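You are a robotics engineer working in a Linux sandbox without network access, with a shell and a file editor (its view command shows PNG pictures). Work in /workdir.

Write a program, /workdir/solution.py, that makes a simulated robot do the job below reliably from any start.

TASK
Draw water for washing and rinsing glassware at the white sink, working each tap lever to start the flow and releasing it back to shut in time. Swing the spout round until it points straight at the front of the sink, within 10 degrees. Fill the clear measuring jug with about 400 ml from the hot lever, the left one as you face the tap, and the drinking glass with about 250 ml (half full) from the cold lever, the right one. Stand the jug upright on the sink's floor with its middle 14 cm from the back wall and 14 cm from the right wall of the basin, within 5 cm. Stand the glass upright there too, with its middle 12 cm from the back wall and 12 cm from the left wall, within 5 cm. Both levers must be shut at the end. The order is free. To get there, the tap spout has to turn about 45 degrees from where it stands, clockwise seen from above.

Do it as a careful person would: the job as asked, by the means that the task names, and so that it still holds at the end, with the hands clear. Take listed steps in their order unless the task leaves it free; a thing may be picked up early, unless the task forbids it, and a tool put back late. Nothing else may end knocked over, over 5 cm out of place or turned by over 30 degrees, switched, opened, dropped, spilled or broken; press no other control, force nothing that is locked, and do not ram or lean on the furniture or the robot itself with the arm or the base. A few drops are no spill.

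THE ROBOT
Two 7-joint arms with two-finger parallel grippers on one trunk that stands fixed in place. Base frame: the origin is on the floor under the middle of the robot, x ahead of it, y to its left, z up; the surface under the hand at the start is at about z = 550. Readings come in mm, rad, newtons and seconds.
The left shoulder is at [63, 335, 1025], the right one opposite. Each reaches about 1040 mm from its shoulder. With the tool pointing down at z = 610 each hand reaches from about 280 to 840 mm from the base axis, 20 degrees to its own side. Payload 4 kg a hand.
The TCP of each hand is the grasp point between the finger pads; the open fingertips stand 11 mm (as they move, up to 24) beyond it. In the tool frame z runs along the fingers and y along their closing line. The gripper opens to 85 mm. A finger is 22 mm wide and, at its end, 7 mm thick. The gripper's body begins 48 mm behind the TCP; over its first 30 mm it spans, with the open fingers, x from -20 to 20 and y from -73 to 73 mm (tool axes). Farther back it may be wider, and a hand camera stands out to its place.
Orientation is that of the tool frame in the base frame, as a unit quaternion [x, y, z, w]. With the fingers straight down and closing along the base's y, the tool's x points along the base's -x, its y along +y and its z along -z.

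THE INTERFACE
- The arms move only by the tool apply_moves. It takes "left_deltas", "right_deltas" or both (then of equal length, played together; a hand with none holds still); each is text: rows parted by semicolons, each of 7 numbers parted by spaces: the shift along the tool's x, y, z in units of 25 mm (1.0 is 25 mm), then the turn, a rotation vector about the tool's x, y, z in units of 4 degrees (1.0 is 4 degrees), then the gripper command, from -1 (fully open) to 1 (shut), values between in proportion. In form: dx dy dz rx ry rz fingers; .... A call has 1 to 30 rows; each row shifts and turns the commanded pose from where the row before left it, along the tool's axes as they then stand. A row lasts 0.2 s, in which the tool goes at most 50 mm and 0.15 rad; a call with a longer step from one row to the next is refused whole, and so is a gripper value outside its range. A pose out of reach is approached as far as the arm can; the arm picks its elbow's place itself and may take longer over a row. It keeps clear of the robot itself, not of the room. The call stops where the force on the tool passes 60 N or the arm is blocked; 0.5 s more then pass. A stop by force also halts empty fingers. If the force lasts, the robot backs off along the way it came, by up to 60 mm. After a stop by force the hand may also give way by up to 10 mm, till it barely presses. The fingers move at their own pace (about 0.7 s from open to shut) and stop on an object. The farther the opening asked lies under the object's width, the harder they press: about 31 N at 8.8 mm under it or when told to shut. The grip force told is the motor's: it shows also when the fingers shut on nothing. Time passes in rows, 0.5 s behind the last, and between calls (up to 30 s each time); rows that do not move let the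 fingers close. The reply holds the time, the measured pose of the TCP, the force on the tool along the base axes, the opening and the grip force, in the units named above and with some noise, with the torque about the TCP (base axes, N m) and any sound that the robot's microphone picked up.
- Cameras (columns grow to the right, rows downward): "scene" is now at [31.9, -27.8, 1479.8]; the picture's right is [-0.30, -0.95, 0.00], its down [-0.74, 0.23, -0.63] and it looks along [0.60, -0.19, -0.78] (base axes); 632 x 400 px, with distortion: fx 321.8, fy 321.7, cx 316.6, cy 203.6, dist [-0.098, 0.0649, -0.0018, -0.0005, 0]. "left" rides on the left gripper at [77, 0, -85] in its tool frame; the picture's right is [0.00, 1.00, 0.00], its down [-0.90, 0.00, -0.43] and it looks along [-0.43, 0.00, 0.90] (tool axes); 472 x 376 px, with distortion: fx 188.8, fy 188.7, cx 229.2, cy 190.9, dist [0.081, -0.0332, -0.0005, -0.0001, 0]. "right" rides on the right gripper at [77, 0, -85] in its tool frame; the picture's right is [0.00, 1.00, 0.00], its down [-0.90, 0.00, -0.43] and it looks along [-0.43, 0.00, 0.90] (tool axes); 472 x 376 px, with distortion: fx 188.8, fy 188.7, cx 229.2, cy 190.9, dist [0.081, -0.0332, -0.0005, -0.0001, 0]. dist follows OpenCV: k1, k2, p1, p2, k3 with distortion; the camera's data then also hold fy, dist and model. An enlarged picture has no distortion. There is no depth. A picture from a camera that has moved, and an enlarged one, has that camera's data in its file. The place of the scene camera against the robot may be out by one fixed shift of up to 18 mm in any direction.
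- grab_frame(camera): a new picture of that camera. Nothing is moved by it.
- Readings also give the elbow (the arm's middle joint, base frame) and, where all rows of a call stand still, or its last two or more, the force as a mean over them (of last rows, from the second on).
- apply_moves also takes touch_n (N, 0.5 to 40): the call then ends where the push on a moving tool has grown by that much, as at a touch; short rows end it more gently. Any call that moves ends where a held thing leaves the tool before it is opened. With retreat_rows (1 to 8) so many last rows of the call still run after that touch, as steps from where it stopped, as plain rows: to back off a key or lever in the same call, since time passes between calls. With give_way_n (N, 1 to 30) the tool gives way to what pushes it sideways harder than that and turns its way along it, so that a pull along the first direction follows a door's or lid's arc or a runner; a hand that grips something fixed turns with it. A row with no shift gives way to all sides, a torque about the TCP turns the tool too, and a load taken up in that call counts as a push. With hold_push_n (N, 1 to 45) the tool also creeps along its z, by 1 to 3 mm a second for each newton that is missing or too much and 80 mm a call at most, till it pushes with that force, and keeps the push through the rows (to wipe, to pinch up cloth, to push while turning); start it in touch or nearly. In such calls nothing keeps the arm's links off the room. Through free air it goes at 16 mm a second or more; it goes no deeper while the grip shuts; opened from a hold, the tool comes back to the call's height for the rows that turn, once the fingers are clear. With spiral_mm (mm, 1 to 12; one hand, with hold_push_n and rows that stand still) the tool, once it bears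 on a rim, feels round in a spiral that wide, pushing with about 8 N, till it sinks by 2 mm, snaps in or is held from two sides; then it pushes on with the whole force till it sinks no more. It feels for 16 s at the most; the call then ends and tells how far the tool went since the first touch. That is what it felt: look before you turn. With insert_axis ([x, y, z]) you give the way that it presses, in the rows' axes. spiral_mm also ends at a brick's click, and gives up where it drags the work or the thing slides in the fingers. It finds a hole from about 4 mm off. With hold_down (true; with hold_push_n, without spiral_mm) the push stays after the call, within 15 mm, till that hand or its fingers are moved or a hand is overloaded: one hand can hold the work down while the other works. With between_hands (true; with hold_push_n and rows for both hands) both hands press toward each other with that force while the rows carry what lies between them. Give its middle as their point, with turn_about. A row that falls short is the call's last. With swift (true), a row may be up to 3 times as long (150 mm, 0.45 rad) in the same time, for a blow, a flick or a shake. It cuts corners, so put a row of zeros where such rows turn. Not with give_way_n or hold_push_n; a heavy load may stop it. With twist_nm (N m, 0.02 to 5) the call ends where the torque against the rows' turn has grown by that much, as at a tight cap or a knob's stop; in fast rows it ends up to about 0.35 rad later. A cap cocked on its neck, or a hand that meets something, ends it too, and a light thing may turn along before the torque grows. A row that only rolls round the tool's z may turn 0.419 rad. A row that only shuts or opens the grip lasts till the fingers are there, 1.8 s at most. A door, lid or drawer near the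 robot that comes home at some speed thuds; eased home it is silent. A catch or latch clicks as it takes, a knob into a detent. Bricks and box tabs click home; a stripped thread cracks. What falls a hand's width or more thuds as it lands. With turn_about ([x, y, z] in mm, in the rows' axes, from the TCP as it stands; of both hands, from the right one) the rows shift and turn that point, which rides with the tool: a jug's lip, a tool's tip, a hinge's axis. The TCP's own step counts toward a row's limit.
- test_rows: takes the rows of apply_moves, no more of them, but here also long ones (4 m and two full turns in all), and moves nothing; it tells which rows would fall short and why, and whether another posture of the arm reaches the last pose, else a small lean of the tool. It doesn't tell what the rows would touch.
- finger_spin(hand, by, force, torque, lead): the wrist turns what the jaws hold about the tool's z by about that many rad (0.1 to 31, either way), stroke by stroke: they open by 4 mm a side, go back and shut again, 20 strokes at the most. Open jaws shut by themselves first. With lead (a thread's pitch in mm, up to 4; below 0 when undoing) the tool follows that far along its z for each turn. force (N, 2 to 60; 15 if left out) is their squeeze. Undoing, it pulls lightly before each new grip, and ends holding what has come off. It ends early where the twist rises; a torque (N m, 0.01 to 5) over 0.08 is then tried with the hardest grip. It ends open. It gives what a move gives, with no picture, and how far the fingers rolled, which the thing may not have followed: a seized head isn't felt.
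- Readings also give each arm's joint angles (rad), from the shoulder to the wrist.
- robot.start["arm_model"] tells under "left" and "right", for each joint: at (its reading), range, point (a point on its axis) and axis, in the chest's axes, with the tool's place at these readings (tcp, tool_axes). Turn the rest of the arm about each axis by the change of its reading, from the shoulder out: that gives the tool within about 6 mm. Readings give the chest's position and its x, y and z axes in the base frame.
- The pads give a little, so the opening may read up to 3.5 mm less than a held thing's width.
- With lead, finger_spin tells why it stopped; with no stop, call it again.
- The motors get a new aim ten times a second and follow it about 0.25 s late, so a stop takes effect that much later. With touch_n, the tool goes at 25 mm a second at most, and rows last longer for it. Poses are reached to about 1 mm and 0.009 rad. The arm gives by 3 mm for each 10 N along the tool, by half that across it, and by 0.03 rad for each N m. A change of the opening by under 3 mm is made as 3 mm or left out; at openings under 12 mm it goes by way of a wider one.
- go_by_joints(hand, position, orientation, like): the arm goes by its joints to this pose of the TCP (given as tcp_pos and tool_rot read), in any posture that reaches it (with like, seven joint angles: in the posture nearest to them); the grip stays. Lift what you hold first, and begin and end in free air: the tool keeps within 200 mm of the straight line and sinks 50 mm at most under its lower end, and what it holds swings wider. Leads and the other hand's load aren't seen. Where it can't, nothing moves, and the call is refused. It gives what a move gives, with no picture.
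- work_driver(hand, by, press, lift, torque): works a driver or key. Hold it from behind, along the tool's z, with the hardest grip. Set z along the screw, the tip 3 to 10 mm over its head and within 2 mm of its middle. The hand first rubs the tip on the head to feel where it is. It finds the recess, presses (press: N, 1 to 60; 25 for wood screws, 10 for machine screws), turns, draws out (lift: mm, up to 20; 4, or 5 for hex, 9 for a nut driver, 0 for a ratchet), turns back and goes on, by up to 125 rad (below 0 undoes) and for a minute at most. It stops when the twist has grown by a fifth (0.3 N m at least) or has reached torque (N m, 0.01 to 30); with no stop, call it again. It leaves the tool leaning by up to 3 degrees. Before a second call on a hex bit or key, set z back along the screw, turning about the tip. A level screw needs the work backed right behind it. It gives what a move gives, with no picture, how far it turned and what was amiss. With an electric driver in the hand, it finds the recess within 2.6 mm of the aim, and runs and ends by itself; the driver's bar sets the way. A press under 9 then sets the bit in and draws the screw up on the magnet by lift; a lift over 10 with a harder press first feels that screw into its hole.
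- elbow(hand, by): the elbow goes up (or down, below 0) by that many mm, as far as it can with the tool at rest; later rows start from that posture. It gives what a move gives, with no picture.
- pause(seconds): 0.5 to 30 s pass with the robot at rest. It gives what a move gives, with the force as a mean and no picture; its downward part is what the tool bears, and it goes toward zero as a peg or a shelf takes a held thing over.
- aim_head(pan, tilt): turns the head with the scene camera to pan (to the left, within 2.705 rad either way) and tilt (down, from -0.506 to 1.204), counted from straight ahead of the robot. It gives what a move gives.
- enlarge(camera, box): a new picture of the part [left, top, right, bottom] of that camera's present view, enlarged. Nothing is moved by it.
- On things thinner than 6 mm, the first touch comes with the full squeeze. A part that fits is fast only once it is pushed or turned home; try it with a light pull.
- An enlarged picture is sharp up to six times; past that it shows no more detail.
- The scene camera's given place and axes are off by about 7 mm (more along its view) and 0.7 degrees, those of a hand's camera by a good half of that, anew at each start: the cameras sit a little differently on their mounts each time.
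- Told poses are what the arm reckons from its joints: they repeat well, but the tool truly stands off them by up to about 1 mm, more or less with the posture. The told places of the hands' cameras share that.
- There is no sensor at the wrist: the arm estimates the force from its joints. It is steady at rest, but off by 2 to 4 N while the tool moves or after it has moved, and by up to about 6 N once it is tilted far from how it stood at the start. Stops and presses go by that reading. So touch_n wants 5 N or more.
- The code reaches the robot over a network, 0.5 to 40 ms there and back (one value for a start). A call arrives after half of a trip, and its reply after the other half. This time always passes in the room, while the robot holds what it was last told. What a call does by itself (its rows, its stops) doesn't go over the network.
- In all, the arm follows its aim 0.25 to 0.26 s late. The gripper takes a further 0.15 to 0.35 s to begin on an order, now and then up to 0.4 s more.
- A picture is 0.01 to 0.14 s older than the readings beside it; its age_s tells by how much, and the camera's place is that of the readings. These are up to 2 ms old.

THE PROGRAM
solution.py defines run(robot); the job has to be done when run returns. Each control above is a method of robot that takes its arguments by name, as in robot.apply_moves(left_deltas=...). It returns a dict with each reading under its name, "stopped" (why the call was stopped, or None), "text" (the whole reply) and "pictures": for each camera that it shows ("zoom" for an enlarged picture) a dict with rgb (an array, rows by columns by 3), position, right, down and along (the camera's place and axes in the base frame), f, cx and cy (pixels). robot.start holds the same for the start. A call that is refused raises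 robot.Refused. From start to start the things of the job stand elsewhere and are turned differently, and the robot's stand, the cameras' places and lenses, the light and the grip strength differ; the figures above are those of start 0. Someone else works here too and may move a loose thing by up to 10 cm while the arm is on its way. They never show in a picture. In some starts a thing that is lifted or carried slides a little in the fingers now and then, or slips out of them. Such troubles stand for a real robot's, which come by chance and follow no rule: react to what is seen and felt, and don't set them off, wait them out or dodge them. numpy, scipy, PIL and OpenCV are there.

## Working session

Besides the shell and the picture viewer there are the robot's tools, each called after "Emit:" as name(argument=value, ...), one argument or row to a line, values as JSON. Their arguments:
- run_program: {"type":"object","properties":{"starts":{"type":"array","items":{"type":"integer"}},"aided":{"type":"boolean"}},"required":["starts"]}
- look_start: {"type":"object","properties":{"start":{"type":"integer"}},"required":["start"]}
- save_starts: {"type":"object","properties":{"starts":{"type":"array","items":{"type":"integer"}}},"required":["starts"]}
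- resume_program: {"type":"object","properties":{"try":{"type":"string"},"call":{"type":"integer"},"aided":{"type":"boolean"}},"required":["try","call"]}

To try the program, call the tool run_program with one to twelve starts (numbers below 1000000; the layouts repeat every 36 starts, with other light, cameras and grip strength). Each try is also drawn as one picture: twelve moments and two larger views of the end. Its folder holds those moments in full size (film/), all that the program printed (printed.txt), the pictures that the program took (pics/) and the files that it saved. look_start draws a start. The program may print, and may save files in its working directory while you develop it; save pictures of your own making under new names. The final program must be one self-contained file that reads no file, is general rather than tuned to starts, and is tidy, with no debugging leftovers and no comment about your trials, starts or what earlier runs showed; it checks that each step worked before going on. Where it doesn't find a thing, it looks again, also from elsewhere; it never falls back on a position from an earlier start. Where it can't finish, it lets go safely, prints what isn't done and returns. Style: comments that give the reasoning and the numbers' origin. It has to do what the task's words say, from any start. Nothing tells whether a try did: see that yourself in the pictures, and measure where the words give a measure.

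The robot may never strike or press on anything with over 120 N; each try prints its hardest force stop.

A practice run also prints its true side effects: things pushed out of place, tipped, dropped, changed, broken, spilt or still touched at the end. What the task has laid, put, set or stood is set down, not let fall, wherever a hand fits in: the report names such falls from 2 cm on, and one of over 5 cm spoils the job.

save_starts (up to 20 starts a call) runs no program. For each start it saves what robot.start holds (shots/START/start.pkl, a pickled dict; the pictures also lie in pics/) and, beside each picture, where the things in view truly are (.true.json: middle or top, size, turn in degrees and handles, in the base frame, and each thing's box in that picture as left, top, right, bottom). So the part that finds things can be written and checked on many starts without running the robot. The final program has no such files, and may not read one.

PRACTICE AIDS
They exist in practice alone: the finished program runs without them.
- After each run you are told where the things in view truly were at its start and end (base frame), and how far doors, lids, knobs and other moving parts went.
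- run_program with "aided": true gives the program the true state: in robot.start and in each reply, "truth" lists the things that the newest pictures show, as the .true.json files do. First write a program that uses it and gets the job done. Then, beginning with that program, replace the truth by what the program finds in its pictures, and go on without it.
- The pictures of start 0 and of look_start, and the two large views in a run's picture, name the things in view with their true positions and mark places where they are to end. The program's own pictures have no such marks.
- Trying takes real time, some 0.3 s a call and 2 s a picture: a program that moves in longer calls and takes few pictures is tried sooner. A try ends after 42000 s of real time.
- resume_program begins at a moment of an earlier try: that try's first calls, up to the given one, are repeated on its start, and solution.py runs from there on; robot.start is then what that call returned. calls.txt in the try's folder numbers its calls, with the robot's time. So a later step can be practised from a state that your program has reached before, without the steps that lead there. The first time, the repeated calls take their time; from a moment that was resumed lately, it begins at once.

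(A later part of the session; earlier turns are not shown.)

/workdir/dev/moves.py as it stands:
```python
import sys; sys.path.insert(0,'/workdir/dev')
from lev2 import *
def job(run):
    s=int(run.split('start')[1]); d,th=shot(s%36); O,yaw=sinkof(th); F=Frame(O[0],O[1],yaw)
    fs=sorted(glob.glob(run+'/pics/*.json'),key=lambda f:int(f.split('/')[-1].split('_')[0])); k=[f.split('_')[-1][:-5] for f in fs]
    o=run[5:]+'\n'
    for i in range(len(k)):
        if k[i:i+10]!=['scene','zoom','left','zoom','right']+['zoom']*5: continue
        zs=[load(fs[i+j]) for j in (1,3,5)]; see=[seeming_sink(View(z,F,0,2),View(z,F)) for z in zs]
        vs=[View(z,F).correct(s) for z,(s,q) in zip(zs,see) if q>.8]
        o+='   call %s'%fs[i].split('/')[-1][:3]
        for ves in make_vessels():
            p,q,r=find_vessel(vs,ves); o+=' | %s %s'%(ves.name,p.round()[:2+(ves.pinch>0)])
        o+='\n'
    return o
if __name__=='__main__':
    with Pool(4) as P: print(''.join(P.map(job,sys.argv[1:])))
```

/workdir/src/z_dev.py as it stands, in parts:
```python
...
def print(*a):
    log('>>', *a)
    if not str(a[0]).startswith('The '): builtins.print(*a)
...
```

Emit:
run_program(
  starts=[4013,4014,4015,4016,4017,4018,4019,4020,4021,4022,4023,4024],
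)

```text
start 4013: the program ran to its end; ended at 390 s after 263 calls; force stops 0; side effects: none; picture: runs/021_start4013/film.png
truly, at the start (base frame, mm): tap spout middle [740.0, -5.0, 1130.0], turned to 45.0 degrees (shut 0.0, open 60.0); measuring jug middle [395.0, -52.0, 622.0], turned -72.0 degrees; utility sink inside top [493.0, 50.0, 550.0], turned -90.0 degrees; drinking glass middle [502.0, 241.0, 624.0], turned -8.0 degrees
truly, at the end (base frame, mm): tap spout middle [717.0, 49.0, 1130.0], turned to 0.6 degrees (shut 0.0, open 60.0); measuring jug middle [571.0, -61.0, 622.0], turned -12.0 degrees; utility sink inside top [493.0, 50.0, 550.0], turned -90.0 degrees; drinking glass middle [591.0, 182.0, 624.0], turned -26.0 degrees
truly, parts that move: tap spout turns from 0 (shut) to 60 (open) degrees: 45 at the start, 0.6 to 45.1 on the way, 0.6 at the end; cold tap turns from 0 (shut) to 85 (open) degrees: 0 at the start, 0 to 20.3 on the way, -0 at the end; hot tap turns from 0 (shut) to 85 (open) degrees: 0 at the start, 0 to 19.7 on the way, -0 at the end
The glass holds about 250 ml.
The jug holds about 402 ml.
Done.

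start 4014: the program ran to its end; ended at 427 s after 284 calls; force stops 0; side effects: none; picture: runs/021_start4014/film.png
truly, at the start (base frame, mm): tap spout middle [690.0, -55.0, 1130.0], turned to 45.0 degrees (shut 0.0, open 60.0); measuring jug middle [415.0, -56.0, 622.0], turned 84.0 degrees; utility sink inside top [443.0, 0.0, 550.0], turned -90.0 degrees; drinking glass middle [410.0, 202.0, 624.0], turned -118.0 degrees
truly, at the end (base frame, mm): tap spout middle [667.0, -1.0, 1130.0], turned to 0.8 degrees (shut 0.0, open 60.0); measuring jug middle [522.0, -113.0, 622.0], turned 121.0 degrees; utility sink inside top [443.0, 0.0, 550.0], turned -90.0 degrees; drinking glass middle [542.0, 130.0, 624.0], turned -171.0 degrees
truly, parts that move: tap spout turns from 0 (shut) to 60 (open) degrees: 45 at the start, 0.8 to 45.6 on the way, 0.8 at the end; cold tap turns from 0 (shut) to 85 (open) degrees: 0 at the start, 0 to 20.2 on the way, -0 at the end; hot tap turns from 0 (shut) to 85 (open) degrees: 0 at the start, 0 to 19.9 on the way, -0 at the end
The glass holds about 251 ml.
Trouble: the jug is no longer where it stood.
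The jug holds about 405 ml.
Done.

start 4015: the program ran to its end; ended at 462 s after 316 calls; force stops 0; side effects: none; picture: runs/021_start4015/film.png
truly, at the start (base frame, mm): tap spout middle [740.0, -55.0, 1130.0], turned to 45.0 degrees (shut 0.0, open 60.0); measuring jug middle [530.0, -62.0, 622.0], turned -112.0 degrees; utility sink inside top [493.0, 0.0, 550.0], turned -90.0 degrees; drinking glass middle [664.0, 124.0, 624.0], turned 52.0 degrees
truly, at the end (base frame, mm): tap spout middle [717.0, -1.0, 1130.0], turned to 0.4 degrees (shut 0.0, open 60.0); measuring jug middle [572.0, -112.0, 622.0], turned -34.0 degrees; utility sink inside top [493.0, 0.0, 550.0], turned -90.0 degrees; drinking glass middle [593.0, 130.0, 624.0], turned 63.0 degrees
truly, parts that move: tap spout turns from 0 (shut) to 60 (open) degrees: 45 at the start, 0.4 to 45.2 on the way, 0.4 at the end; hot tap turns from 0 (shut) to 85 (open) degrees: 0 at the start, 0 to 20.2 on the way, -0 at the end; cold tap turns from 0 (shut) to 85 (open) degrees: 0 at the start, 0 to 20.4 on the way, -0 at the end
The glass holds about 250 ml.
The jug holds about 406 ml.
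Done.

start 4016: the program ran to its end; ended at 462 s after 309 calls; force stops 0; side effects: none; picture: runs/021_start4016/film.png
truly, at the start (base frame, mm): tap spout middle [690.0, -55.0, 1130.0], turned to 45.0 degrees (shut 0.0, open 60.0); measuring jug middle [558.0, -42.0, 622.0], turned 20.0 degrees; utility sink inside top [443.0, 0.0, 550.0], turned -90.0 degrees; drinking glass middle [580.0, 159.0, 624.0], turned -74.0 degrees
truly, at the end (base frame, mm): tap spout middle [667.0, -1.0, 1130.0], turned to 0.6 degrees (shut 0.0, open 60.0); measuring jug middle [522.0, -111.0, 622.0], turned 43.0 degrees; utility sink inside top [443.0, 0.0, 550.0], turned -90.0 degrees; drinking glass middle [543.0, 130.0, 624.0], turned -79.0 degrees
truly, parts that move: tap spout turns from 0 (shut) to 60 (open) degrees: 45 at the start, 0.6 to 45.5 on the way, 0.6 at the end; hot tap turns from 0 (shut) to 85 (open) degrees: 0 at the start, 0 to 19.9 on the way, 0 at the end; cold tap turns from 0 (shut) to 85 (open) degrees: 0 at the start, 0 to 20.9 on the way, -0 at the end
The glass holds about 255 ml.
The jug holds about 395 ml.
Done.

start 4017: the program ran to its end; ended at 407 s after 269 calls; force stops 0; side effects: none; picture: runs/021_start4017/film.png
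truly, at the start (base frame, mm): tap spout middle [740.0, -55.0, 1130.0], turned to 45.0 degrees (shut 0.0, open 60.0); measuring jug middle [637.0, -115.0, 622.0], turned 125.0 degrees; utility sink inside top [493.0, 0.0, 550.0], turned -90.0 degrees; drinking glass middle [668.0, 130.0, 624.0], turned -162.0 degrees
truly, at the end (base frame, mm): tap spout middle [717.0, 0.0, 1130.0], turned to -0.1 degrees (shut 0.0, open 60.0); measuring jug middle [572.0, -113.0, 622.0], turned 110.0 degrees; utility sink inside top [493.0, 0.0, 550.0], turned -90.0 degrees; drinking glass middle [592.0, 132.0, 624.0], turned 171.0 degrees
truly, parts that move: tap spout turns from 0 (shut) to 60 (open) degrees: 45 at the start, -0.1 to 45.1 on the way, -0.1 at the end; hot tap turns from 0 (shut) to 85 (open) degrees: 0 at the start, 0 to 20.8 on the way, -0 at the end; cold tap turns from 0 (shut) to 85 (open) degrees: 0 at the start, 0 to 21.2 on the way, -0 at the end
The glass holds about 244 ml.
The jug holds about 400 ml.
Done.

start 4018: the program ran to its end; ended at 468 s after 316 calls; force stops 0; side effects: none; picture: runs/021_start4018/film.png
truly, at the start (base frame, mm): tap spout middle [690.0, -105.0, 1130.0], turned to 45.0 degrees (shut 0.0, open 60.0); measuring jug middle [447.0, -19.0, 622.0], turned 96.0 degrees; utility sink inside top [443.0, -50.0, 550.0], turned -90.0 degrees; drinking glass middle [618.0, 133.0, 624.0], turned -76.0 degrees
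truly, at the end (base frame, mm): tap spout middle [667.0, -51.0, 1130.0], turned to 0.4 degrees (shut 0.0, open 60.0); measuring jug middle [519.0, -162.0, 622.0], turned 85.0 degrees; utility sink inside top [443.0, -50.0, 550.0], turned -90.0 degrees; drinking glass middle [540.0, 81.0, 624.0], turned -54.0 degrees
truly, parts that move: tap spout turns from 0 (shut) to 60 (open) degrees: 45 at the start, 0.4 to 45 on the way, 0.4 at the end; cold tap turns from 0 (shut) to 85 (open) degrees: 0 at the start, 0 to 19.3 on the way, -0 at the end; hot tap turns from 0 (shut) to 85 (open) degrees: 0 at the start, 0 to 20.6 on the way, -0 at the end
The glass holds about 252 ml.
The jug holds about 396 ml.
Done.

start 4019: the program ran to its end; ended at 390 s after 263 calls; force stops 0; side effects: none; picture: runs/021_start4019/film.png
truly, at the start (base frame, mm): tap spout middle [690.0, -55.0, 1130.0], turned to 45.0 degrees (shut 0.0, open 60.0); measuring jug middle [495.0, -139.0, 622.0], turned 13.0 degrees; utility sink inside top [443.0, 0.0, 550.0], turned -90.0 degrees; drinking glass middle [392.0, 187.0, 624.0], turned -169.0 degrees
truly, at the end (base frame, mm): tap spout middle [667.0, 0.0, 1130.0], turned to 0.2 degrees (shut 0.0, open 60.0); measuring jug middle [520.0, -111.0, 622.0], turned 42.0 degrees; utility sink inside top [443.0, 0.0, 550.0], turned -90.0 degrees; drinking glass middle [544.0, 132.0, 624.0], turned 129.0 degrees
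truly, parts that move: tap spout turns from 0 (shut) to 60 (open) degrees: 45 at the start, 0.2 to 45.3 on the way, 0.2 at the end; hot tap turns from 0 (shut) to 85 (open) degrees: 0 at the start, 0 to 20.2 on the way, -0 at the end; cold tap turns from 0 (shut) to 85 (open) degrees: 0 at the start, 0 to 20 on the way, -0 at the end
The glass holds about 250 ml.
The jug holds about 403 ml.
Done.

start 4020: the program ran to its end; ended at 421 s after 285 calls; force stops 0; side effects: none; picture: runs/021_start4020/film.png
truly, at the start (base frame, mm): tap spout middle [810.0, 95.0, 1130.0], turned to 45.0 degrees (shut 0.0, open 60.0); measuring jug middle [509.0, -150.0, 622.0], turned -69.0 degrees; utility sink inside top [596.0, -40.0, 550.0], turned -45.0 degrees; drinking glass middle [654.0, 151.0, 624.0], turned 6.0 degrees
truly, at the end (base frame, mm): tap spout middle [755.0, 118.0, 1130.0], turned to -0.1 degrees (shut 0.0, open 60.0); measuring jug middle [732.0, -61.0, 622.0], turned -121.0 degrees; utility sink inside top [596.0, -40.0, 550.0], turned -45.0 degrees; drinking glass middle [571.0, 120.0, 624.0], turned 39.0 degrees
truly, parts that move: tap spout turns from 0 (shut) to 60 (open) degrees: 45 at the start, -0.1 to 45.1 on the way, -0.1 at the end; cold tap turns from 0 (shut) to 85 (open) degrees: 0 at the start, 0 to 20.1 on the way, -0 at the end; hot tap turns from 0 (shut) to 85 (open) degrees: 0 at the start, 0 to 19.6 on the way, 0 at the end
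The glass holds about 256 ml.
The jug holds about 400 ml.
Trouble: the jug has slid 24 mm in the fingers.
Done.

start 4021: the program ran to its end; ended at 468 s after 316 calls; force stops 0; side effects: none; picture: runs/021_start4021/film.png
truly, at the start (base frame, mm): tap spout middle [740.0, -55.0, 1130.0], turned to 45.0 degrees (shut 0.0, open 60.0); measuring jug middle [618.0, -50.0, 622.0], turned -20.0 degrees; utility sink inside top [493.0, 0.0, 550.0], turned -90.0 degrees; drinking glass middle [570.0, 174.0, 624.0], turned -141.0 degrees
truly, at the end (base frame, mm): tap spout middle [717.0, -1.0, 1130.0], turned to 0.6 degrees (shut 0.0, open 60.0); measuring jug middle [570.0, -114.0, 622.0], turned -35.0 degrees; utility sink inside top [493.0, 0.0, 550.0], turned -90.0 degrees; drinking glass middle [594.0, 130.0, 624.0], turned -170.0 degrees
truly, parts that move: tap spout turns from 0 (shut) to 60 (open) degrees: 45 at the start, 0.6 to 45.7 on the way, 0.6 at the end; hot tap turns from 0 (shut) to 85 (open) degrees: 0 at the start, 0 to 21 on the way, 0 at the end; cold tap turns from 0 (shut) to 85 (open) degrees: 0 at the start, 0 to 20.4 on the way, -0 at the end
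The glass holds about 248 ml.
The jug holds about 398 ml.
Done.

start 4022: the program ran to its end; ended at 438 s after 289 calls; force stops 0; side effects: none; picture: runs/021_start4022/film.png
truly, at the start (base frame, mm): tap spout middle [690.0, -105.0, 1130.0], turned to 45.0 degrees (shut 0.0, open 60.0); measuring jug middle [427.0, -124.0, 622.0], turned -80.0 degrees; utility sink inside top [443.0, -50.0, 550.0], turned -90.0 degrees; drinking glass middle [597.0, 94.0, 624.0], turned 177.0 degrees
truly, at the end (base frame, mm): tap spout middle [667.0, -50.0, 1130.0], turned to 0.2 degrees (shut 0.0, open 60.0); measuring jug middle [520.0, -163.0, 622.0], turned -47.0 degrees; utility sink inside top [443.0, -50.0, 550.0], turned -90.0 degrees; drinking glass middle [540.0, 82.0, 624.0], turned 171.0 degrees
truly, parts that move: tap spout turns from 0 (shut) to 60 (open) degrees: 45 at the start, 0.2 to 45.3 on the way, 0.2 at the end; cold tap turns from 0 (shut) to 85 (open) degrees: 0 at the start, 0 to 21 on the way, 0 at the end; hot tap turns from 0 (shut) to 85 (open) degrees: 0 at the start, 0 to 19.7 on the way, 0 at the end
The glass holds about 252 ml.
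Trouble: the jug is no longer where it stood.
The jug holds about 407 ml.
Done.

start 4023: the program ran to its end; ended at 373 s after 265 calls; force stops 0; side effects: none; picture: runs/021_start4023/film.png
truly, at the start (base frame, mm): tap spout middle [690.0, -55.0, 1130.0], turned to 45.0 degrees (shut 0.0, open 60.0); measuring jug middle [541.0, -146.0, 622.0], turned -26.0 degrees; utility sink inside top [443.0, 0.0, 550.0], turned -90.0 degrees; drinking glass middle [560.0, 79.0, 624.0], turned -59.0 degrees
truly, at the end (base frame, mm): tap spout middle [667.0, -1.0, 1130.0], turned to 0.4 degrees (shut 0.0, open 60.0); measuring jug middle [525.0, -116.0, 622.0], turned -18.0 degrees; utility sink inside top [443.0, 0.0, 550.0], turned -90.0 degrees; drinking glass middle [541.0, 130.0, 624.0], turned -37.0 degrees
truly, parts that move: tap spout turns from 0 (shut) to 60 (open) degrees: 45 at the start, 0.4 to 45.5 on the way, 0.4 at the end; hot tap turns from 0 (shut) to 85 (open) degrees: 0 at the start, 0 to 20.2 on the way, -0 at the end; cold tap turns from 0 (shut) to 85 (open) degrees: 0 at the start, 0 to 19.9 on the way, -0 at the end
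The glass holds about 245 ml.
The jug holds about 406 ml.
Done.

start 4024: the program ran to its end; ended at 456 s after 292 calls; force stops 0; side effects: none; picture: runs/021_start4024/film.png
truly, at the start (base frame, mm): tap spout middle [740.0, -105.0, 1130.0], turned to 45.0 degrees (shut 0.0, open 60.0); measuring jug middle [370.0, -22.0, 622.0], turned 136.0 degrees; utility sink inside top [493.0, -50.0, 550.0], turned -90.0 degrees; drinking glass middle [526.0, 151.0, 624.0], turned 105.0 degrees
truly, at the end (base frame, mm): tap spout middle [717.0, -50.0, 1130.0], turned to -0.1 degrees (shut 0.0, open 60.0); measuring jug middle [571.0, -160.0, 622.0], turned 66.0 degrees; utility sink inside top [493.0, -50.0, 550.0], turned -90.0 degrees; drinking glass middle [593.0, 83.0, 624.0], turned 67.0 degrees
truly, parts that move: tap spout turns from 0 (shut) to 60 (open) degrees: 45 at the start, -0.1 to 45.6 on the way, -0.1 at the end; hot tap turns from 0 (shut) to 85 (open) degrees: 0 at the start, 0 to 21.1 on the way, -0 at the end; cold tap turns from 0 (shut) to 85 (open) degrees: 0 at the start, 0 to 21.4 on the way, -0 at the end
The glass holds about 245 ml.
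Trouble: the jug is no longer where it stood.
The jug holds about 404 ml.
Done.
```

```bash
cd /workdir && OMP_NUM_THREADS=1 python dev/lev2.py 'runs/021_*'; OMP_NUM_THREADS=1 python dev/moves.py runs/021_start4014 runs/021_start4020 runs/021_start4022 runs/021_start4024; tail -62 runs/021_start4020/calls.txt | cut -c1-150; ls runs/021_start4020/pics | grep png | tail -32 | tr '\n' ' '
```

```text
021_start4013 al 1.5 1.3 1.4 | glass at [ 99. 132.] level 74 r 32 (0.06) = 244 ml | jug at [  60. -106.] level 62 r 52 (0.13) = 418 ml
021_start4014 al 1.6 1.6 1.3 | glass at [ 98. 128.] level 79 r 32 (0.07) = 261 ml | jug at [  85. -126.] level 59 r 52 (0.13) = 395 ml
021_start4015 al 1.5 1.6 1.2 | glass at [100. 130.] level 77 r 32 (0.06) = 253 ml | jug at [  64. -104.] level 62 r 52 (0.12) = 416 ml
021_start4016 al 1.6 1.6 1.6 | glass at [100. 129.] level 80 r 32 (0.07) = 264 ml | jug at [  66. -120.] level 59 r 52 (0.13) = 395 ml
021_start4017 al 1.6 1.6 1.5 | glass at [ 99. 132.] level 78 r 32 (0.06) = 255 ml | jug at [  82. -126.] level 59 r 52 (0.12) = 391 ml
021_start4018 al 1.6 1.4 1.3 | glass at [ 96. 130.] level 79 r 32 (0.07) = 260 ml | jug at [  74. -126.] level 59 r 52 (0.13) = 395 ml
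021_start4019 al 1.5 1.4 1.3 | glass at [100. 132.] level 81 r 32 (0.07) = 265 ml | jug at [  64. -121.] level 59 r 52 (0.13) = 391 ml
021_start4020 al 1.7 1.6 1.3 | glass at [ 95. 128.] level 78 r 32 (0.06) = 255 ml | jug at [  94. -109.] level 57 r 52 (0.09) = 379 ml
021_start4021 al 1.5 1.5 1.4 | glass at [100. 129.] level 77 r 32 (0.06) = 252 ml | jug at [  64. -105.] level 59 r 52 (0.12) = 393 ml
021_start4022 al 1.5 1.5 1.2 | glass at [ 96. 130.] level 75 r 32 (0.06) = 247 ml | jug at [  66. -102.] level 60 r 52 (0.13) = 402 ml
021_start4023 al 1.6 1.5 1.3 | glass at [ 98. 130.] level 79 r 32 (0.07) = 260 ml | jug at [  66. -110.] level 62 r 52 (0.13) = 420 ml
021_start4024 al 1.5 1.4 1.2 | glass at [ 99. 132.] level 77 r 32 (0.06) = 254 ml | jug at [  70. -124.] level 62 r 52 (0.13) = 414 ml
021_start4014
   call 024 | glass [-36. 201.] | jug [-31. -71.  84.]
   call 056 | glass [-35. 201.] | jug [-31. -71.  84.]
   call 170 | glass [ 98. 128.] | jug [-32. -71.  82.]
   call 199 | glass [ 98. 128.] | jug [ -14. -129.   86.]
   call 313 | glass [ 98. 128.] | jug [  85. -126.  120.]
021_start4020
   call 023 | glass [176.  91.] | jug [-134.   -5. -114.]
   call 052 | glass [176.  91.] | jug [-134.   -5. -114.]
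   call 164 | glass [ 94. 129.] | jug [-134.   -5. -114.]
   call 267 | glass [ 95. 128.] | jug [104. -14. 174.]
   call 312 | glass [ 95. 128.] | jug [  94. -109. -168.]
021_start4022
   call 026 | glass [154. 143.] | jug [-21. -60. -80.]
   call 061 | glass [154. 144.] | jug [-21. -60. -78.]
   call 174 | glass [ 98. 132.] | jug [-22. -60. -78.]
   call 199 | glass [ 96. 130.] | jug [ 44. -39. -78.]
   call 316 | glass [ 96. 130.] | jug [  66. -102.  -46.]
021_start4024
   call 025 | glass [ 33. 201.] | jug [-114.   17.  136.]
   call 074 | glass [ 32. 199.] | jug [-114.   17.  136.]
   call 180 | glass [ 99. 132.] | jug [-113.   17.  135.]
   call 208 | glass [ 99. 132.] | jug [-71. -54. 140.]
   call 320 | glass [ 99. 132.] | jug [  70. -124.   66.]

224 325.2 s grab_frame
225 325.8 s grab_frame
226 329.4 s apply_moves
227 331.1 s apply_moves
228 333.2 s apply_moves
229 336.8 s go_by_joints
230 340.3 s go_by_joints
231 343.9 s go_by_joints
232 347.5 s go_by_joints
233 347.5 s grab_frame
234 347.6 s enlarge
235 350.2 s grab_frame
236 350.2 s enlarge
237 353.1 s grab_frame
238 353.2 s enlarge
239 355.6 s enlarge
240 360.4 s enlarge
241 360.4 s enlarge
242 360.5 s enlarge
243 365.7 s go_by_joints
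244 367.5 s go_by_joints
245 369.4 s go_by_joints
246 369.4 s grab_frame
247 369.4 s enlarge
248 372.1 s grab_frame
249 372.1 s enlarge
250 374.5 s enlarge
251 374.5 s enlarge
252 374.6 s grab_frame
253 375.1 s grab_frame
254 378.7 s apply_moves
255 380.0 s apply_moves
256 381.9 s apply_moves
257 381.9 s grab_frame
258 383.3 s apply_moves
259 383.3 s grab_frame
260 384.7 s apply_moves
261 384.7 s grab_frame
262 386.0 s apply_moves
263 386.1 s grab_frame
264 387.9 s apply_moves
265 387.9 s grab_frame
266 390.4 s apply_moves
267 390.5 s grab_frame
268 392.2 s apply_moves
269 395.7 s apply_moves
270 398.2 s apply_moves
271 400.3 s apply_moves
272 401.0 s apply_moves
273 403.1 s go_by_joints
274 405.1 s go_by_joints
275 407.1 s go_by_joints
276 407.1 s grab_frame
277 407.2 s enlarge
278 410.2 s grab_frame
279 410.2 s enlarge
280 412.9 s grab_frame
281 413.0 s enlarge
282 415.7 s enlarge
283 420.8 s enlarge
284 420.8 s enlarge
285 420.9 s enlarge
269_left.png 270_zoom.png 271_right.png 272_zoom.png 273_zoom.png 274_zoom.png 275_zoom.png 276_zoom.png 281_scene.png 282_zoom.png 283_left.png 284_zoom.png 285_zoom.png 286_zoom.png 287_right.png 288_right.png 292_right.png 294_right.png 296_right.png 298_right.png 300_right.png 303_right.png 312_scene.png 313_zoom.png 314_left.png 315_zoom.png 316_right.png 317_zoom.png 318_zoom.png 319_zoom.png 320_zoom.png 321_zoom.png 
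```

```bash
cd /workdir && ls runs/021_start4020/pics | grep png | tr '\n' ' ' | cut -c600-; echo; python - <<'EOF'
import cv2,glob,numpy as np
fs=sorted(glob.glob('/workdir/runs/021_start4020/pics/*_right.png'))
fs=[f for f in fs if 175<int(f.split('/')[-1][:3])<267]
print(fs)
ims=[]
for f in fs[-9:]:
    im=cv2.imread(f).astype(float); lo,hi=np.percentile(im,[1,99.5]); im=np.clip((im-lo)*255/(hi-lo),0,255).astype(np.uint8).copy(); cv2.putText(im,f.split('/')[-1],(5,20),0,.6,(0,255,255),2); ims.append(im)
ims+=[ims[0]*0]*(9-len(ims))
cv2.imwrite('/tmp/s.png',np.vstack([np.hstack(ims[i:i+3]) for i in (0,3,6)]))
EOF
```

```text
1_left.png 093_left.png 095_left.png 106_left.png 134_scene.png 135_zoom.png 136_right.png 137_zoom.png 138_zoom.png 139_zoom.png 140_left.png 141_left.png 143_left.png 146_left.png 148_left.png 150_left.png 152_left.png 164_scene.png 165_zoom.png 166_left.png 167_zoom.png 168_right.png 169_zoom.png 170_zoom.png 171_zoom.png 173_zoom.png 174_zoom.png 179_scene.png 180_zoom.png 181_left.png 182_zoom.png 183_zoom.png 184_zoom.png 185_right.png 186_right.png 191_right.png 193_right.png 195_right.png 197_right.png 199_right.png 201_right.png 211_right.png 251_scene.png 252_zoom.png 253_left.png 254_zoom.png 255_zoom.png 256_zoom.png 257_right.png 258_right.png 267_scene.png 268_zoom.png 269_left.png 270_zoom.png 271_right.png 272_zoom.png 273_zoom.png 274_zoom.png 275_zoom.png 276_zoom.png 281_scene.png 282_zoom.png 283_left.png 284_zoom.png 285_zoom.png 286_zoom.png 287_right.png 288_right.png 292_right.png 294_right.png 296_right.png 298_right.png 300_right.png 303_right.png 312_scene.png 313_zoom.png 314_left.png 315_zoom.png 316_right.png 317_zoom.png 318_zoom.png 319_zoom.png 320_zoom.png 321_zoom.png 

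['/workdir/runs/021_start4020/pics/185_right.png', '/workdir/runs/021_start4020/pics/186_right.png', '/workdir/runs/021_start4020/pics/191_right.png', '/workdir/runs/021_start4020/pics/193_right.png', '/workdir/runs/021_start4020/pics/195_right.png', '/workdir/runs/021_start4020/pics/197_right.png', '/workdir/runs/021_start4020/pics/199_right.png', '/workdir/runs/021_start4020/pics/201_right.png', '/workdir/runs/021_start4020/pics/211_right.png', '/workdir/runs/021_start4020/pics/257_right.png', '/workdir/runs/021_start4020/pics/258_right.png']
```

View /tmp/s.png

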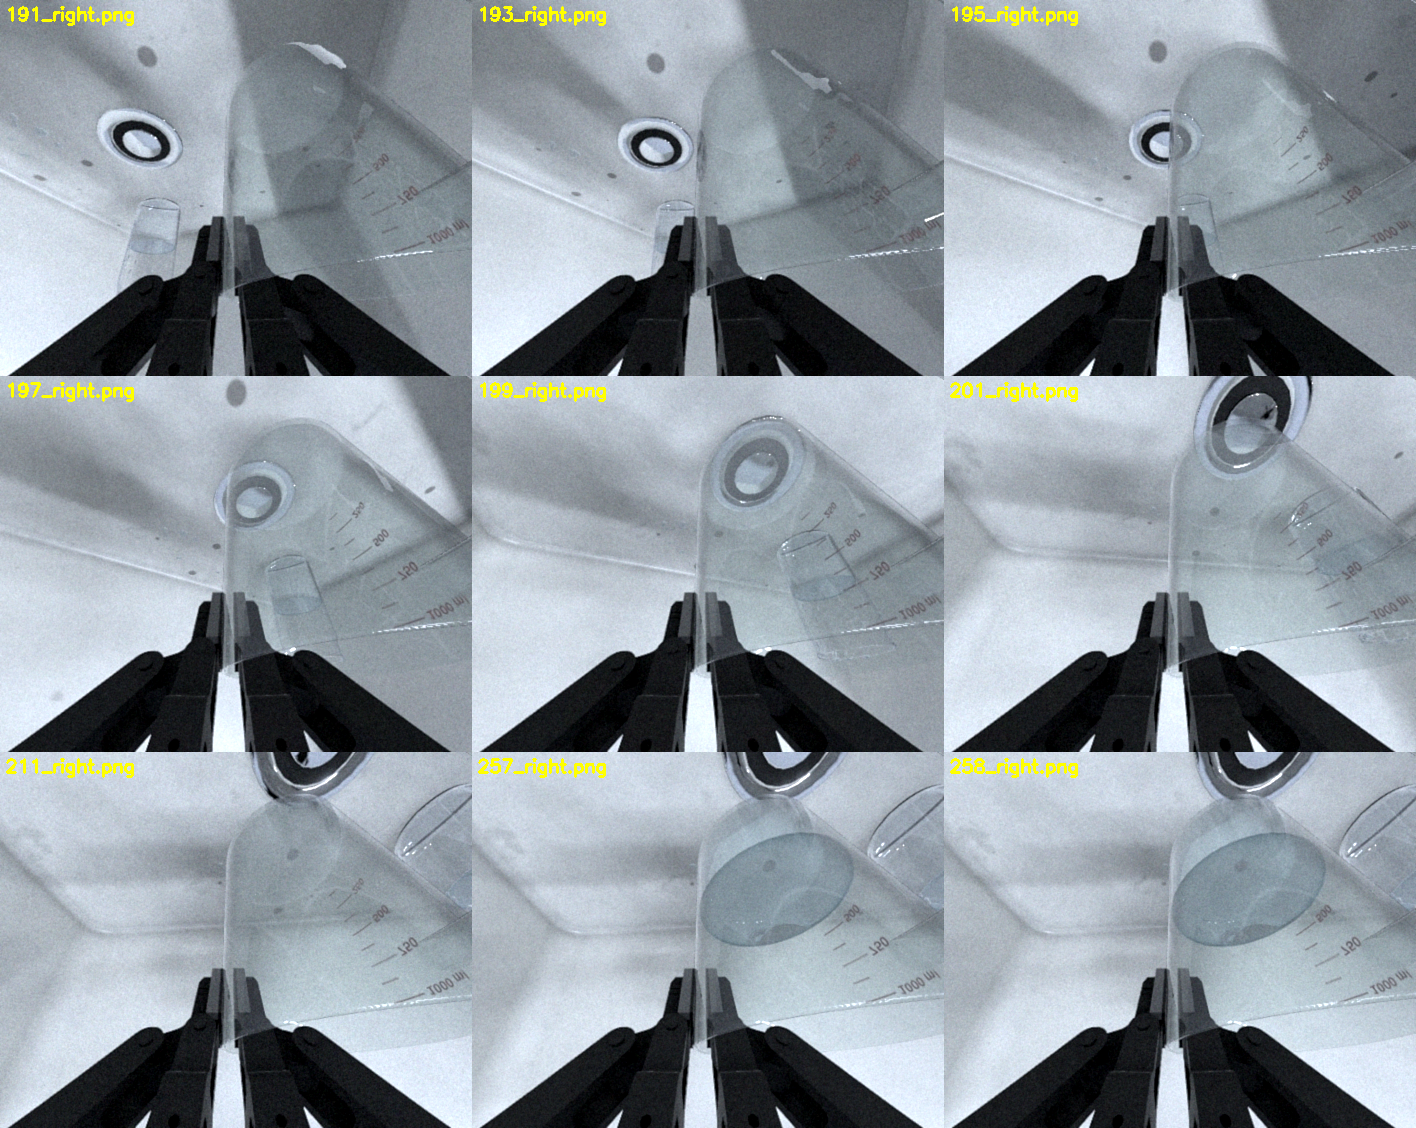

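View /workdir/runs/021_start4020/film.png

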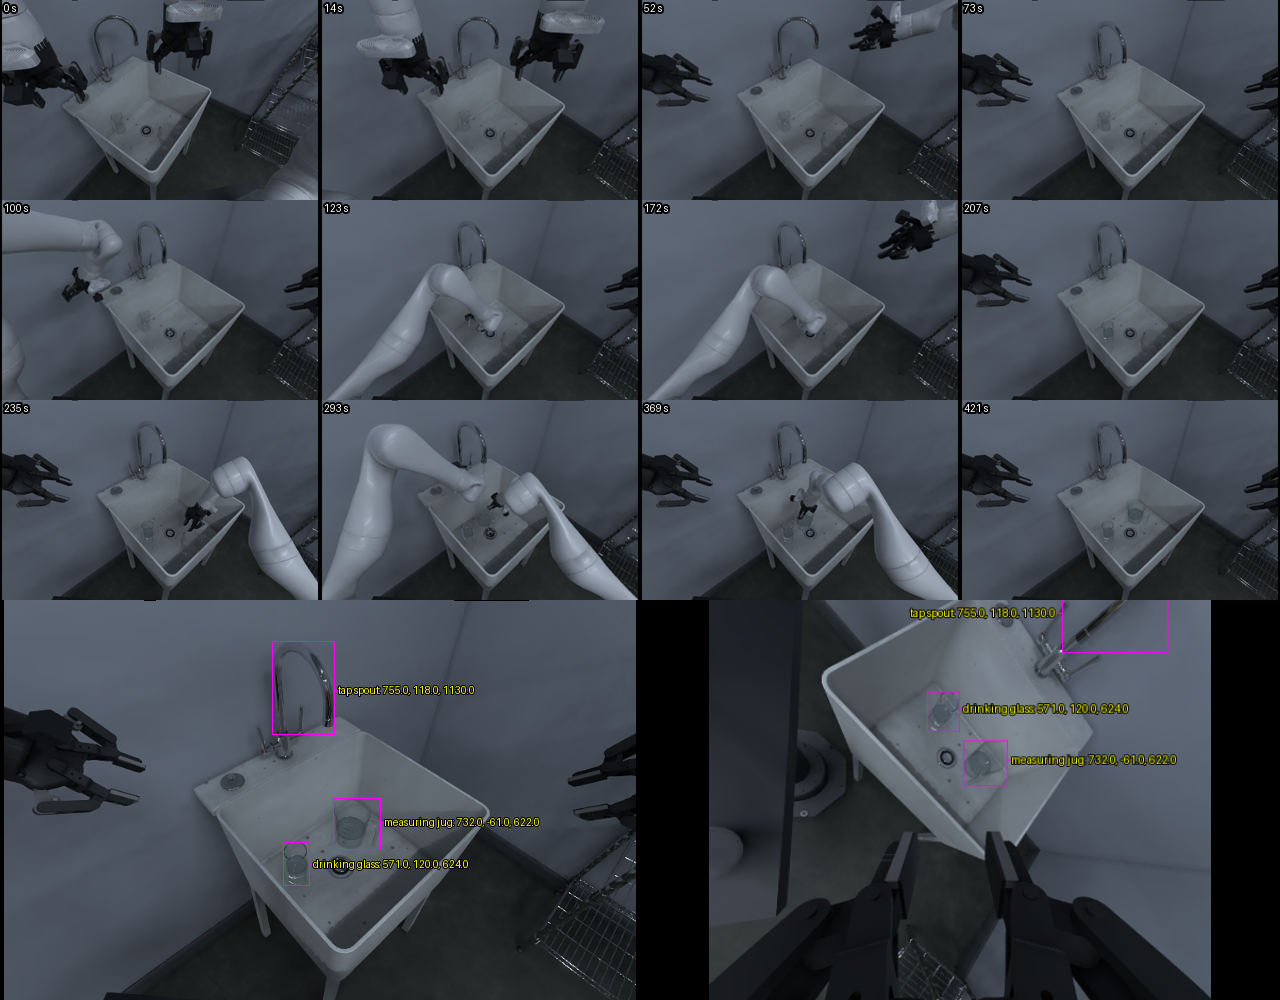

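Emit:
run_program(
  starts=[4025,4026,4027,4028,4029,4030,4031,4032,4033,4034,4035,4036],
)

```text
start 4025: the program ran to its end; ended at 471 s after 324 calls; force stops 0; side effects: none; picture: runs/022_start4025/film.png
truly, at the start (base frame, mm): tap spout middle [690.0, -5.0, 1130.0], turned to 45.0 degrees (shut 0.0, open 60.0); measuring jug middle [456.0, -98.0, 622.0], turned 4.0 degrees; utility sink inside top [443.0, 50.0, 550.0], turned -90.0 degrees; drinking glass middle [426.0, 139.0, 624.0], turned 33.0 degrees
truly, at the end (base frame, mm): tap spout middle [667.0, 50.0, 1130.0], turned to 0.1 degrees (shut 0.0, open 60.0); measuring jug middle [530.0, -61.0, 622.0], turned 14.0 degrees; utility sink inside top [443.0, 50.0, 550.0], turned -90.0 degrees; drinking glass middle [541.0, 181.0, 624.0], turned 12.0 degrees
truly, parts that move: tap spout turns from 0 (shut) to 60 (open) degrees: 45 at the start, 0.1 to 45.5 on the way, 0.1 at the end; cold tap turns from 0 (shut) to 85 (open) degrees: 0 at the start, 0 to 20.5 on the way, -0 at the end; hot tap turns from 0 (shut) to 85 (open) degrees: 0 at the start, 0 to 19.9 on the way, -0 at the end
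The glass holds about 254 ml.
Trouble: the jug is no longer where it stood.
Trouble: the jug has slid 17 mm in the fingers.
The jug holds about 397 ml.
Done.

start 4026: the program ran to its end; ended at 411 s after 278 calls; force stops 0; side effects: none; picture: runs/022_start4026/film.png
truly, at the start (base frame, mm): tap spout middle [740.0, -105.0, 1130.0], turned to 45.0 degrees (shut 0.0, open 60.0); measuring jug middle [340.0, -33.0, 622.0], turned -107.0 degrees; utility sink inside top [493.0, -50.0, 550.0], turned -90.0 degrees; drinking glass middle [547.0, 167.0, 624.0], turned 112.0 degrees
truly, at the end (base frame, mm): tap spout middle [717.0, -50.0, 1130.0], turned to 0.0 degrees (shut 0.0, open 60.0); measuring jug middle [575.0, -163.0, 622.0], turned 131.0 degrees; utility sink inside top [493.0, -50.0, 550.0], turned -90.0 degrees; drinking glass middle [590.0, 82.0, 624.0], turned 62.0 degrees
truly, parts that move: tap spout turns from 0 (shut) to 60 (open) degrees: 45 at the start, 0 to 45 on the way, 0 at the end; cold tap turns from 0 (shut) to 85 (open) degrees: 0 at the start, 0 to 20.2 on the way, -0 at the end; hot tap turns from 0 (shut) to 85 (open) degrees: 0 at the start, 0 to 21.1 on the way, -0 at the end
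The glass holds about 254 ml.
The jug holds about 399 ml.
Done.

start 4027: the program ran to its end; ended at 388 s after 266 calls; force stops 0; side effects: none; picture: runs/022_start4027/film.png
truly, at the start (base frame, mm): tap spout middle [690.0, -55.0, 1130.0], turned to 45.0 degrees (shut 0.0, open 60.0); measuring jug middle [591.0, -108.0, 622.0], turned -151.0 degrees; utility sink inside top [443.0, 0.0, 550.0], turned -90.0 degrees; drinking glass middle [534.0, 109.0, 624.0], turned -107.0 degrees
truly, at the end (base frame, mm): tap spout middle [667.0, 0.0, 1130.0], turned to 0.5 degrees (shut 0.0, open 60.0); measuring jug middle [521.0, -110.0, 622.0], turned -117.0 degrees; utility sink inside top [443.0, 0.0, 550.0], turned -90.0 degrees; drinking glass middle [546.0, 134.0, 624.0], turned -108.0 degrees
truly, parts that move: tap spout turns from 0 (shut) to 60 (open) degrees: 45 at the start, 0.5 to 45 on the way, 0.5 at the end; hot tap turns from 0 (shut) to 85 (open) degrees: 0 at the start, 0 to 20.9 on the way, -0 at the end; cold tap turns from 0 (shut) to 85 (open) degrees: 0 at the start, 0 to 20.6 on the way, -0 at the end
The glass holds about 253 ml.
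The jug holds about 403 ml.
Done.

start 4028: the program ran to its end; ended at 458 s after 306 calls; force stops 0; side effects: none; picture: runs/022_start4028/film.png
truly, at the start (base frame, mm): tap spout middle [740.0, -55.0, 1130.0], turned to 45.0 degrees (shut 0.0, open 60.0); measuring jug middle [540.0, -129.0, 622.0], turned 79.0 degrees; utility sink inside top [493.0, 0.0, 550.0], turned -90.0 degrees; drinking glass middle [363.0, 140.0, 624.0], turned 67.0 degrees
truly, at the end (base frame, mm): tap spout middle [717.0, 0.0, 1130.0], turned to -0.1 degrees (shut 0.0, open 60.0); measuring jug middle [571.0, -110.0, 622.0], turned 75.0 degrees; utility sink inside top [493.0, 0.0, 550.0], turned -90.0 degrees; drinking glass middle [592.0, 131.0, 624.0], turned -48.0 degrees
truly, parts that move: tap spout turns from 0 (shut) to 60 (open) degrees: 45 at the start, -0.1 to 45.1 on the way, -0.1 at the end; hot tap turns from 0 (shut) to 85 (open) degrees: 0 at the start, 0 to 19.8 on the way, -0 at the end; cold tap turns from 0 (shut) to 85 (open) degrees: 0 at the start, 0 to 20.7 on the way, -0 at the end
The glass holds about 250 ml.
The jug holds about 399 ml.
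Trouble: the jug has slid 21 mm in the fingers.
Done.

start 4029: the program ran to its end; ended at 396 s after 261 calls; force stops 0; side effects: none; picture: runs/022_start4029/film.png
truly, at the start (base frame, mm): tap spout middle [690.0, -105.0, 1130.0], turned to 45.0 degrees (shut 0.0, open 60.0); measuring jug middle [351.0, -167.0, 622.0], turned 31.0 degrees; utility sink inside top [443.0, -50.0, 550.0], turned -90.0 degrees; drinking glass middle [337.0, 45.0, 624.0], turned 157.0 degrees
truly, at the end (base frame, mm): tap spout middle [667.0, -51.0, 1130.0], turned to 0.4 degrees (shut 0.0, open 60.0); measuring jug middle [521.0, -163.0, 622.0], turned 87.0 degrees; utility sink inside top [443.0, -50.0, 550.0], turned -90.0 degrees; drinking glass middle [541.0, 81.0, 624.0], turned 97.0 degrees
truly, parts that move: tap spout turns from 0 (shut) to 60 (open) degrees: 45 at the start, 0.4 to 45.7 on the way, 0.4 at the end; cold tap turns from 0 (shut) to 85 (open) degrees: 0 at the start, 0 to 20.2 on the way, -0 at the end; hot tap turns from 0 (shut) to 85 (open) degrees: 0 at the start, 0 to 20.6 on the way, -0 at the end
The glass holds about 256 ml.
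The jug holds about 395 ml.
Done.

start 4030: the program ran to its end; ended at 434 s after 299 calls; force stops 0; side effects: none; picture: runs/022_start4030/film.png
truly, at the start (base frame, mm): tap spout middle [690.0, -5.0, 1130.0], turned to 45.0 degrees (shut 0.0, open 60.0); measuring jug middle [529.0, 39.0, 622.0], turned -95.0 degrees; utility sink inside top [443.0, 50.0, 550.0], turned -90.0 degrees; drinking glass middle [339.0, 160.0, 624.0], turned 144.0 degrees
truly, at the end (base frame, mm): tap spout middle [667.0, 51.0, 1130.0], turned to -0.4 degrees (shut 0.0, open 60.0); measuring jug middle [523.0, -58.0, 622.0], turned -113.0 degrees; utility sink inside top [443.0, 50.0, 550.0], turned -90.0 degrees; drinking glass middle [540.0, 183.0, 624.0], turned 83.0 degrees
truly, parts that move: tap spout turns from 0 (shut) to 60 (open) degrees: 45 at the start, -0.4 to 45 on the way, -0.4 at the end; hot tap turns from 0 (shut) to 85 (open) degrees: 0 at the start, 0 to 21.4 on the way, -0 at the end; cold tap turns from 0 (shut) to 85 (open) degrees: 0 at the start, 0 to 20.6 on the way, -0 at the end
The glass holds about 249 ml.
The jug holds about 402 ml.
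Done.

start 4031: the program ran to its end; ended at 382 s after 262 calls; force stops 0; side effects: none; picture: runs/022_start4031/film.png
truly, at the start (base frame, mm): tap spout middle [690.0, -105.0, 1130.0], turned to 45.0 degrees (shut 0.0, open 60.0); measuring jug middle [414.0, -132.0, 622.0], turned 179.0 degrees; utility sink inside top [443.0, -50.0, 550.0], turned -90.0 degrees; drinking glass middle [380.0, 31.0, 624.0], turned 126.0 degrees
truly, at the end (base frame, mm): tap spout middle [667.0, -50.0, 1130.0], turned to 0.2 degrees (shut 0.0, open 60.0); measuring jug middle [523.0, -159.0, 622.0], turned -158.0 degrees; utility sink inside top [443.0, -50.0, 550.0], turned -90.0 degrees; drinking glass middle [542.0, 82.0, 624.0], turned 90.0 degrees
truly, parts that move: tap spout turns from 0 (shut) to 60 (open) degrees: 45 at the start, 0.2 to 45.5 on the way, 0.2 at the end; cold tap turns from 0 (shut) to 85 (open) degrees: 0 at the start, 0 to 19.5 on the way, -0 at the end; hot tap turns from 0 (shut) to 85 (open) degrees: 0 at the start, 0 to 20.5 on the way, -0 at the end
The glass holds about 256 ml.
The jug holds about 409 ml.
Done.

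start 4032: the program ran to its end; ended at 397 s after 275 calls; force stops 0; side effects: none; picture: runs/022_start4032/film.png
truly, at the start (base frame, mm): tap spout middle [690.0, -105.0, 1130.0], turned to 45.0 degrees (shut 0.0, open 60.0); measuring jug middle [309.0, -99.0, 622.0], turned 4.0 degrees; utility sink inside top [443.0, -50.0, 550.0], turned -90.0 degrees; drinking glass middle [460.0, 116.0, 624.0], turned 58.0 degrees
truly, at the end (base frame, mm): tap spout middle [667.0, -50.0, 1130.0], turned to -0.3 degrees (shut 0.0, open 60.0); measuring jug middle [529.0, -154.0, 622.0], turned -151.0 degrees; utility sink inside top [443.0, -50.0, 550.0], turned -90.0 degrees; drinking glass middle [541.0, 84.0, 624.0], turned 68.0 degrees
truly, parts that move: tap spout turns from 0 (shut) to 60 (open) degrees: 45 at the start, -0.3 to 45.3 on the way, -0.3 at the end; cold tap turns from 0 (shut) to 85 (open) degrees: 0 at the start, 0 to 19.7 on the way, -0 at the end; hot tap turns from 0 (shut) to 85 (open) degrees: 0 at the start, 0 to 17.5 on the way, -0 at the end
The glass holds about 249 ml.
The jug holds about 396 ml.
Done.

start 4033: the program ran to its end; ended at 417 s after 266 calls; force stops 0; side effects: none; picture: runs/022_start4033/film.png
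truly, at the start (base frame, mm): tap spout middle [740.0, -105.0, 1130.0], turned to 45.0 degrees (shut 0.0, open 60.0); measuring jug middle [352.0, -87.0, 622.0], turned -42.0 degrees; utility sink inside top [493.0, -50.0, 550.0], turned -90.0 degrees; drinking glass middle [473.0, 118.0, 624.0], turned 145.0 degrees
truly, at the end (base frame, mm): tap spout middle [717.0, -49.0, 1130.0], turned to -0.4 degrees (shut 0.0, open 60.0); measuring jug middle [571.0, -159.0, 622.0], turned -159.0 degrees; utility sink inside top [493.0, -50.0, 550.0], turned -90.0 degrees; drinking glass middle [593.0, 83.0, 624.0], turned 132.0 degrees
truly, parts that move: tap spout turns from 0 (shut) to 60 (open) degrees: 45 at the start, -0.4 to 45.1 on the way, -0.4 at the end; hot tap turns from 0 (shut) to 85 (open) degrees: 0 at the start, 0 to 20.5 on the way, -0 at the end; cold tap turns from 0 (shut) to 85 (open) degrees: 0 at the start, 0 to 19.4 on the way, -0 at the end
The glass holds about 252 ml.
The jug holds about 400 ml.
Done.

start 4034: the program ran to its end; ended at 442 s after 281 calls; force stops 0; side effects: none; picture: runs/022_start4034/film.png
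truly, at the start (base frame, mm): tap spout middle [740.0, -5.0, 1130.0], turned to 45.0 degrees (shut 0.0, open 60.0); measuring jug middle [427.0, 9.0, 622.0], turned 4.0 degrees; utility sink inside top [493.0, 50.0, 550.0], turned -90.0 degrees; drinking glass middle [546.0, 130.0, 624.0], turned 4.0 degrees
truly, at the end (base frame, mm): tap spout middle [717.0, 50.0, 1130.0], turned to -0.0 degrees (shut 0.0, open 60.0); measuring jug middle [574.0, -61.0, 622.0], turned -125.0 degrees; utility sink inside top [493.0, 50.0, 550.0], turned -90.0 degrees; drinking glass middle [591.0, 184.0, 624.0], turned -36.0 degrees
truly, parts that move: tap spout turns from 0 (shut) to 60 (open) degrees: 45 at the start, -0 to 45.3 on the way, -0 at the end; cold tap turns from 0 (shut) to 85 (open) degrees: 0 at the start, 0 to 19.5 on the way, -0 at the end; hot tap turns from 0 (shut) to 85 (open) degrees: 0 at the start, 0 to 20.2 on the way, -0 at the end
The glass holds about 252 ml.
The jug holds about 405 ml.
Done.

start 4035: the program ran to its end; ended at 449 s after 290 calls; force stops 0; side effects: none; picture: runs/022_start4035/film.png
truly, at the start (base frame, mm): tap spout middle [690.0, -55.0, 1130.0], turned to 45.0 degrees (shut 0.0, open 60.0); measuring jug middle [438.0, -120.0, 622.0], turned 21.0 degrees; utility sink inside top [443.0, 0.0, 550.0], turned -90.0 degrees; drinking glass middle [527.0, 117.0, 624.0], turned -49.0 degrees
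truly, at the end (base frame, mm): tap spout middle [667.0, 0.0, 1130.0], turned to 0.3 degrees (shut 0.0, open 60.0); measuring jug middle [522.0, -114.0, 622.0], turned 103.0 degrees; utility sink inside top [443.0, 0.0, 550.0], turned -90.0 degrees; drinking glass middle [543.0, 131.0, 624.0], turned -47.0 degrees
truly, parts that move: tap spout turns from 0 (shut) to 60 (open) degrees: 45 at the start, 0.3 to 45.4 on the way, 0.3 at the end; hot tap turns from 0 (shut) to 85 (open) degrees: 0 at the start, 0 to 19.7 on the way, 0 at the end; cold tap turns from 0 (shut) to 85 (open) degrees: 0 at the start, 0 to 19.7 on the way, -0 at the end
The glass holds about 256 ml.
Trouble: the jug is no longer where it stood.
The jug holds about 401 ml.
Done.

start 4036: the program ran to its end; ended at 402 s after 269 calls; force stops 0; side effects: none; picture: runs/022_start4036/film.png
truly, at the start (base frame, mm): tap spout middle [690.0, -55.0, 1130.0], turned to 45.0 degrees (shut 0.0, open 60.0); measuring jug middle [386.0, -166.0, 622.0], turned 82.0 degrees; utility sink inside top [443.0, 0.0, 550.0], turned -90.0 degrees; drinking glass middle [405.0, 169.0, 624.0], turned 150.0 degrees
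truly, at the end (base frame, mm): tap spout middle [667.0, 0.0, 1130.0], turned to 0.3 degrees (shut 0.0, open 60.0); measuring jug middle [520.0, -113.0, 622.0], turned 159.0 degrees; utility sink inside top [443.0, 0.0, 550.0], turned -90.0 degrees; drinking glass middle [542.0, 130.0, 624.0], turned 98.0 degrees
truly, parts that move: tap spout turns from 0 (shut) to 60 (open) degrees: 45 at the start, 0.3 to 45.2 on the way, 0.3 at the end; hot tap turns from 0 (shut) to 85 (open) degrees: 0 at the start, 0 to 20.7 on the way, -0 at the end; cold tap turns from 0 (shut) to 85 (open) degrees: 0 at the start, 0 to 20.9 on the way, -0 at the end
The glass holds about 249 ml.
The jug holds about 396 ml.
Done.
```

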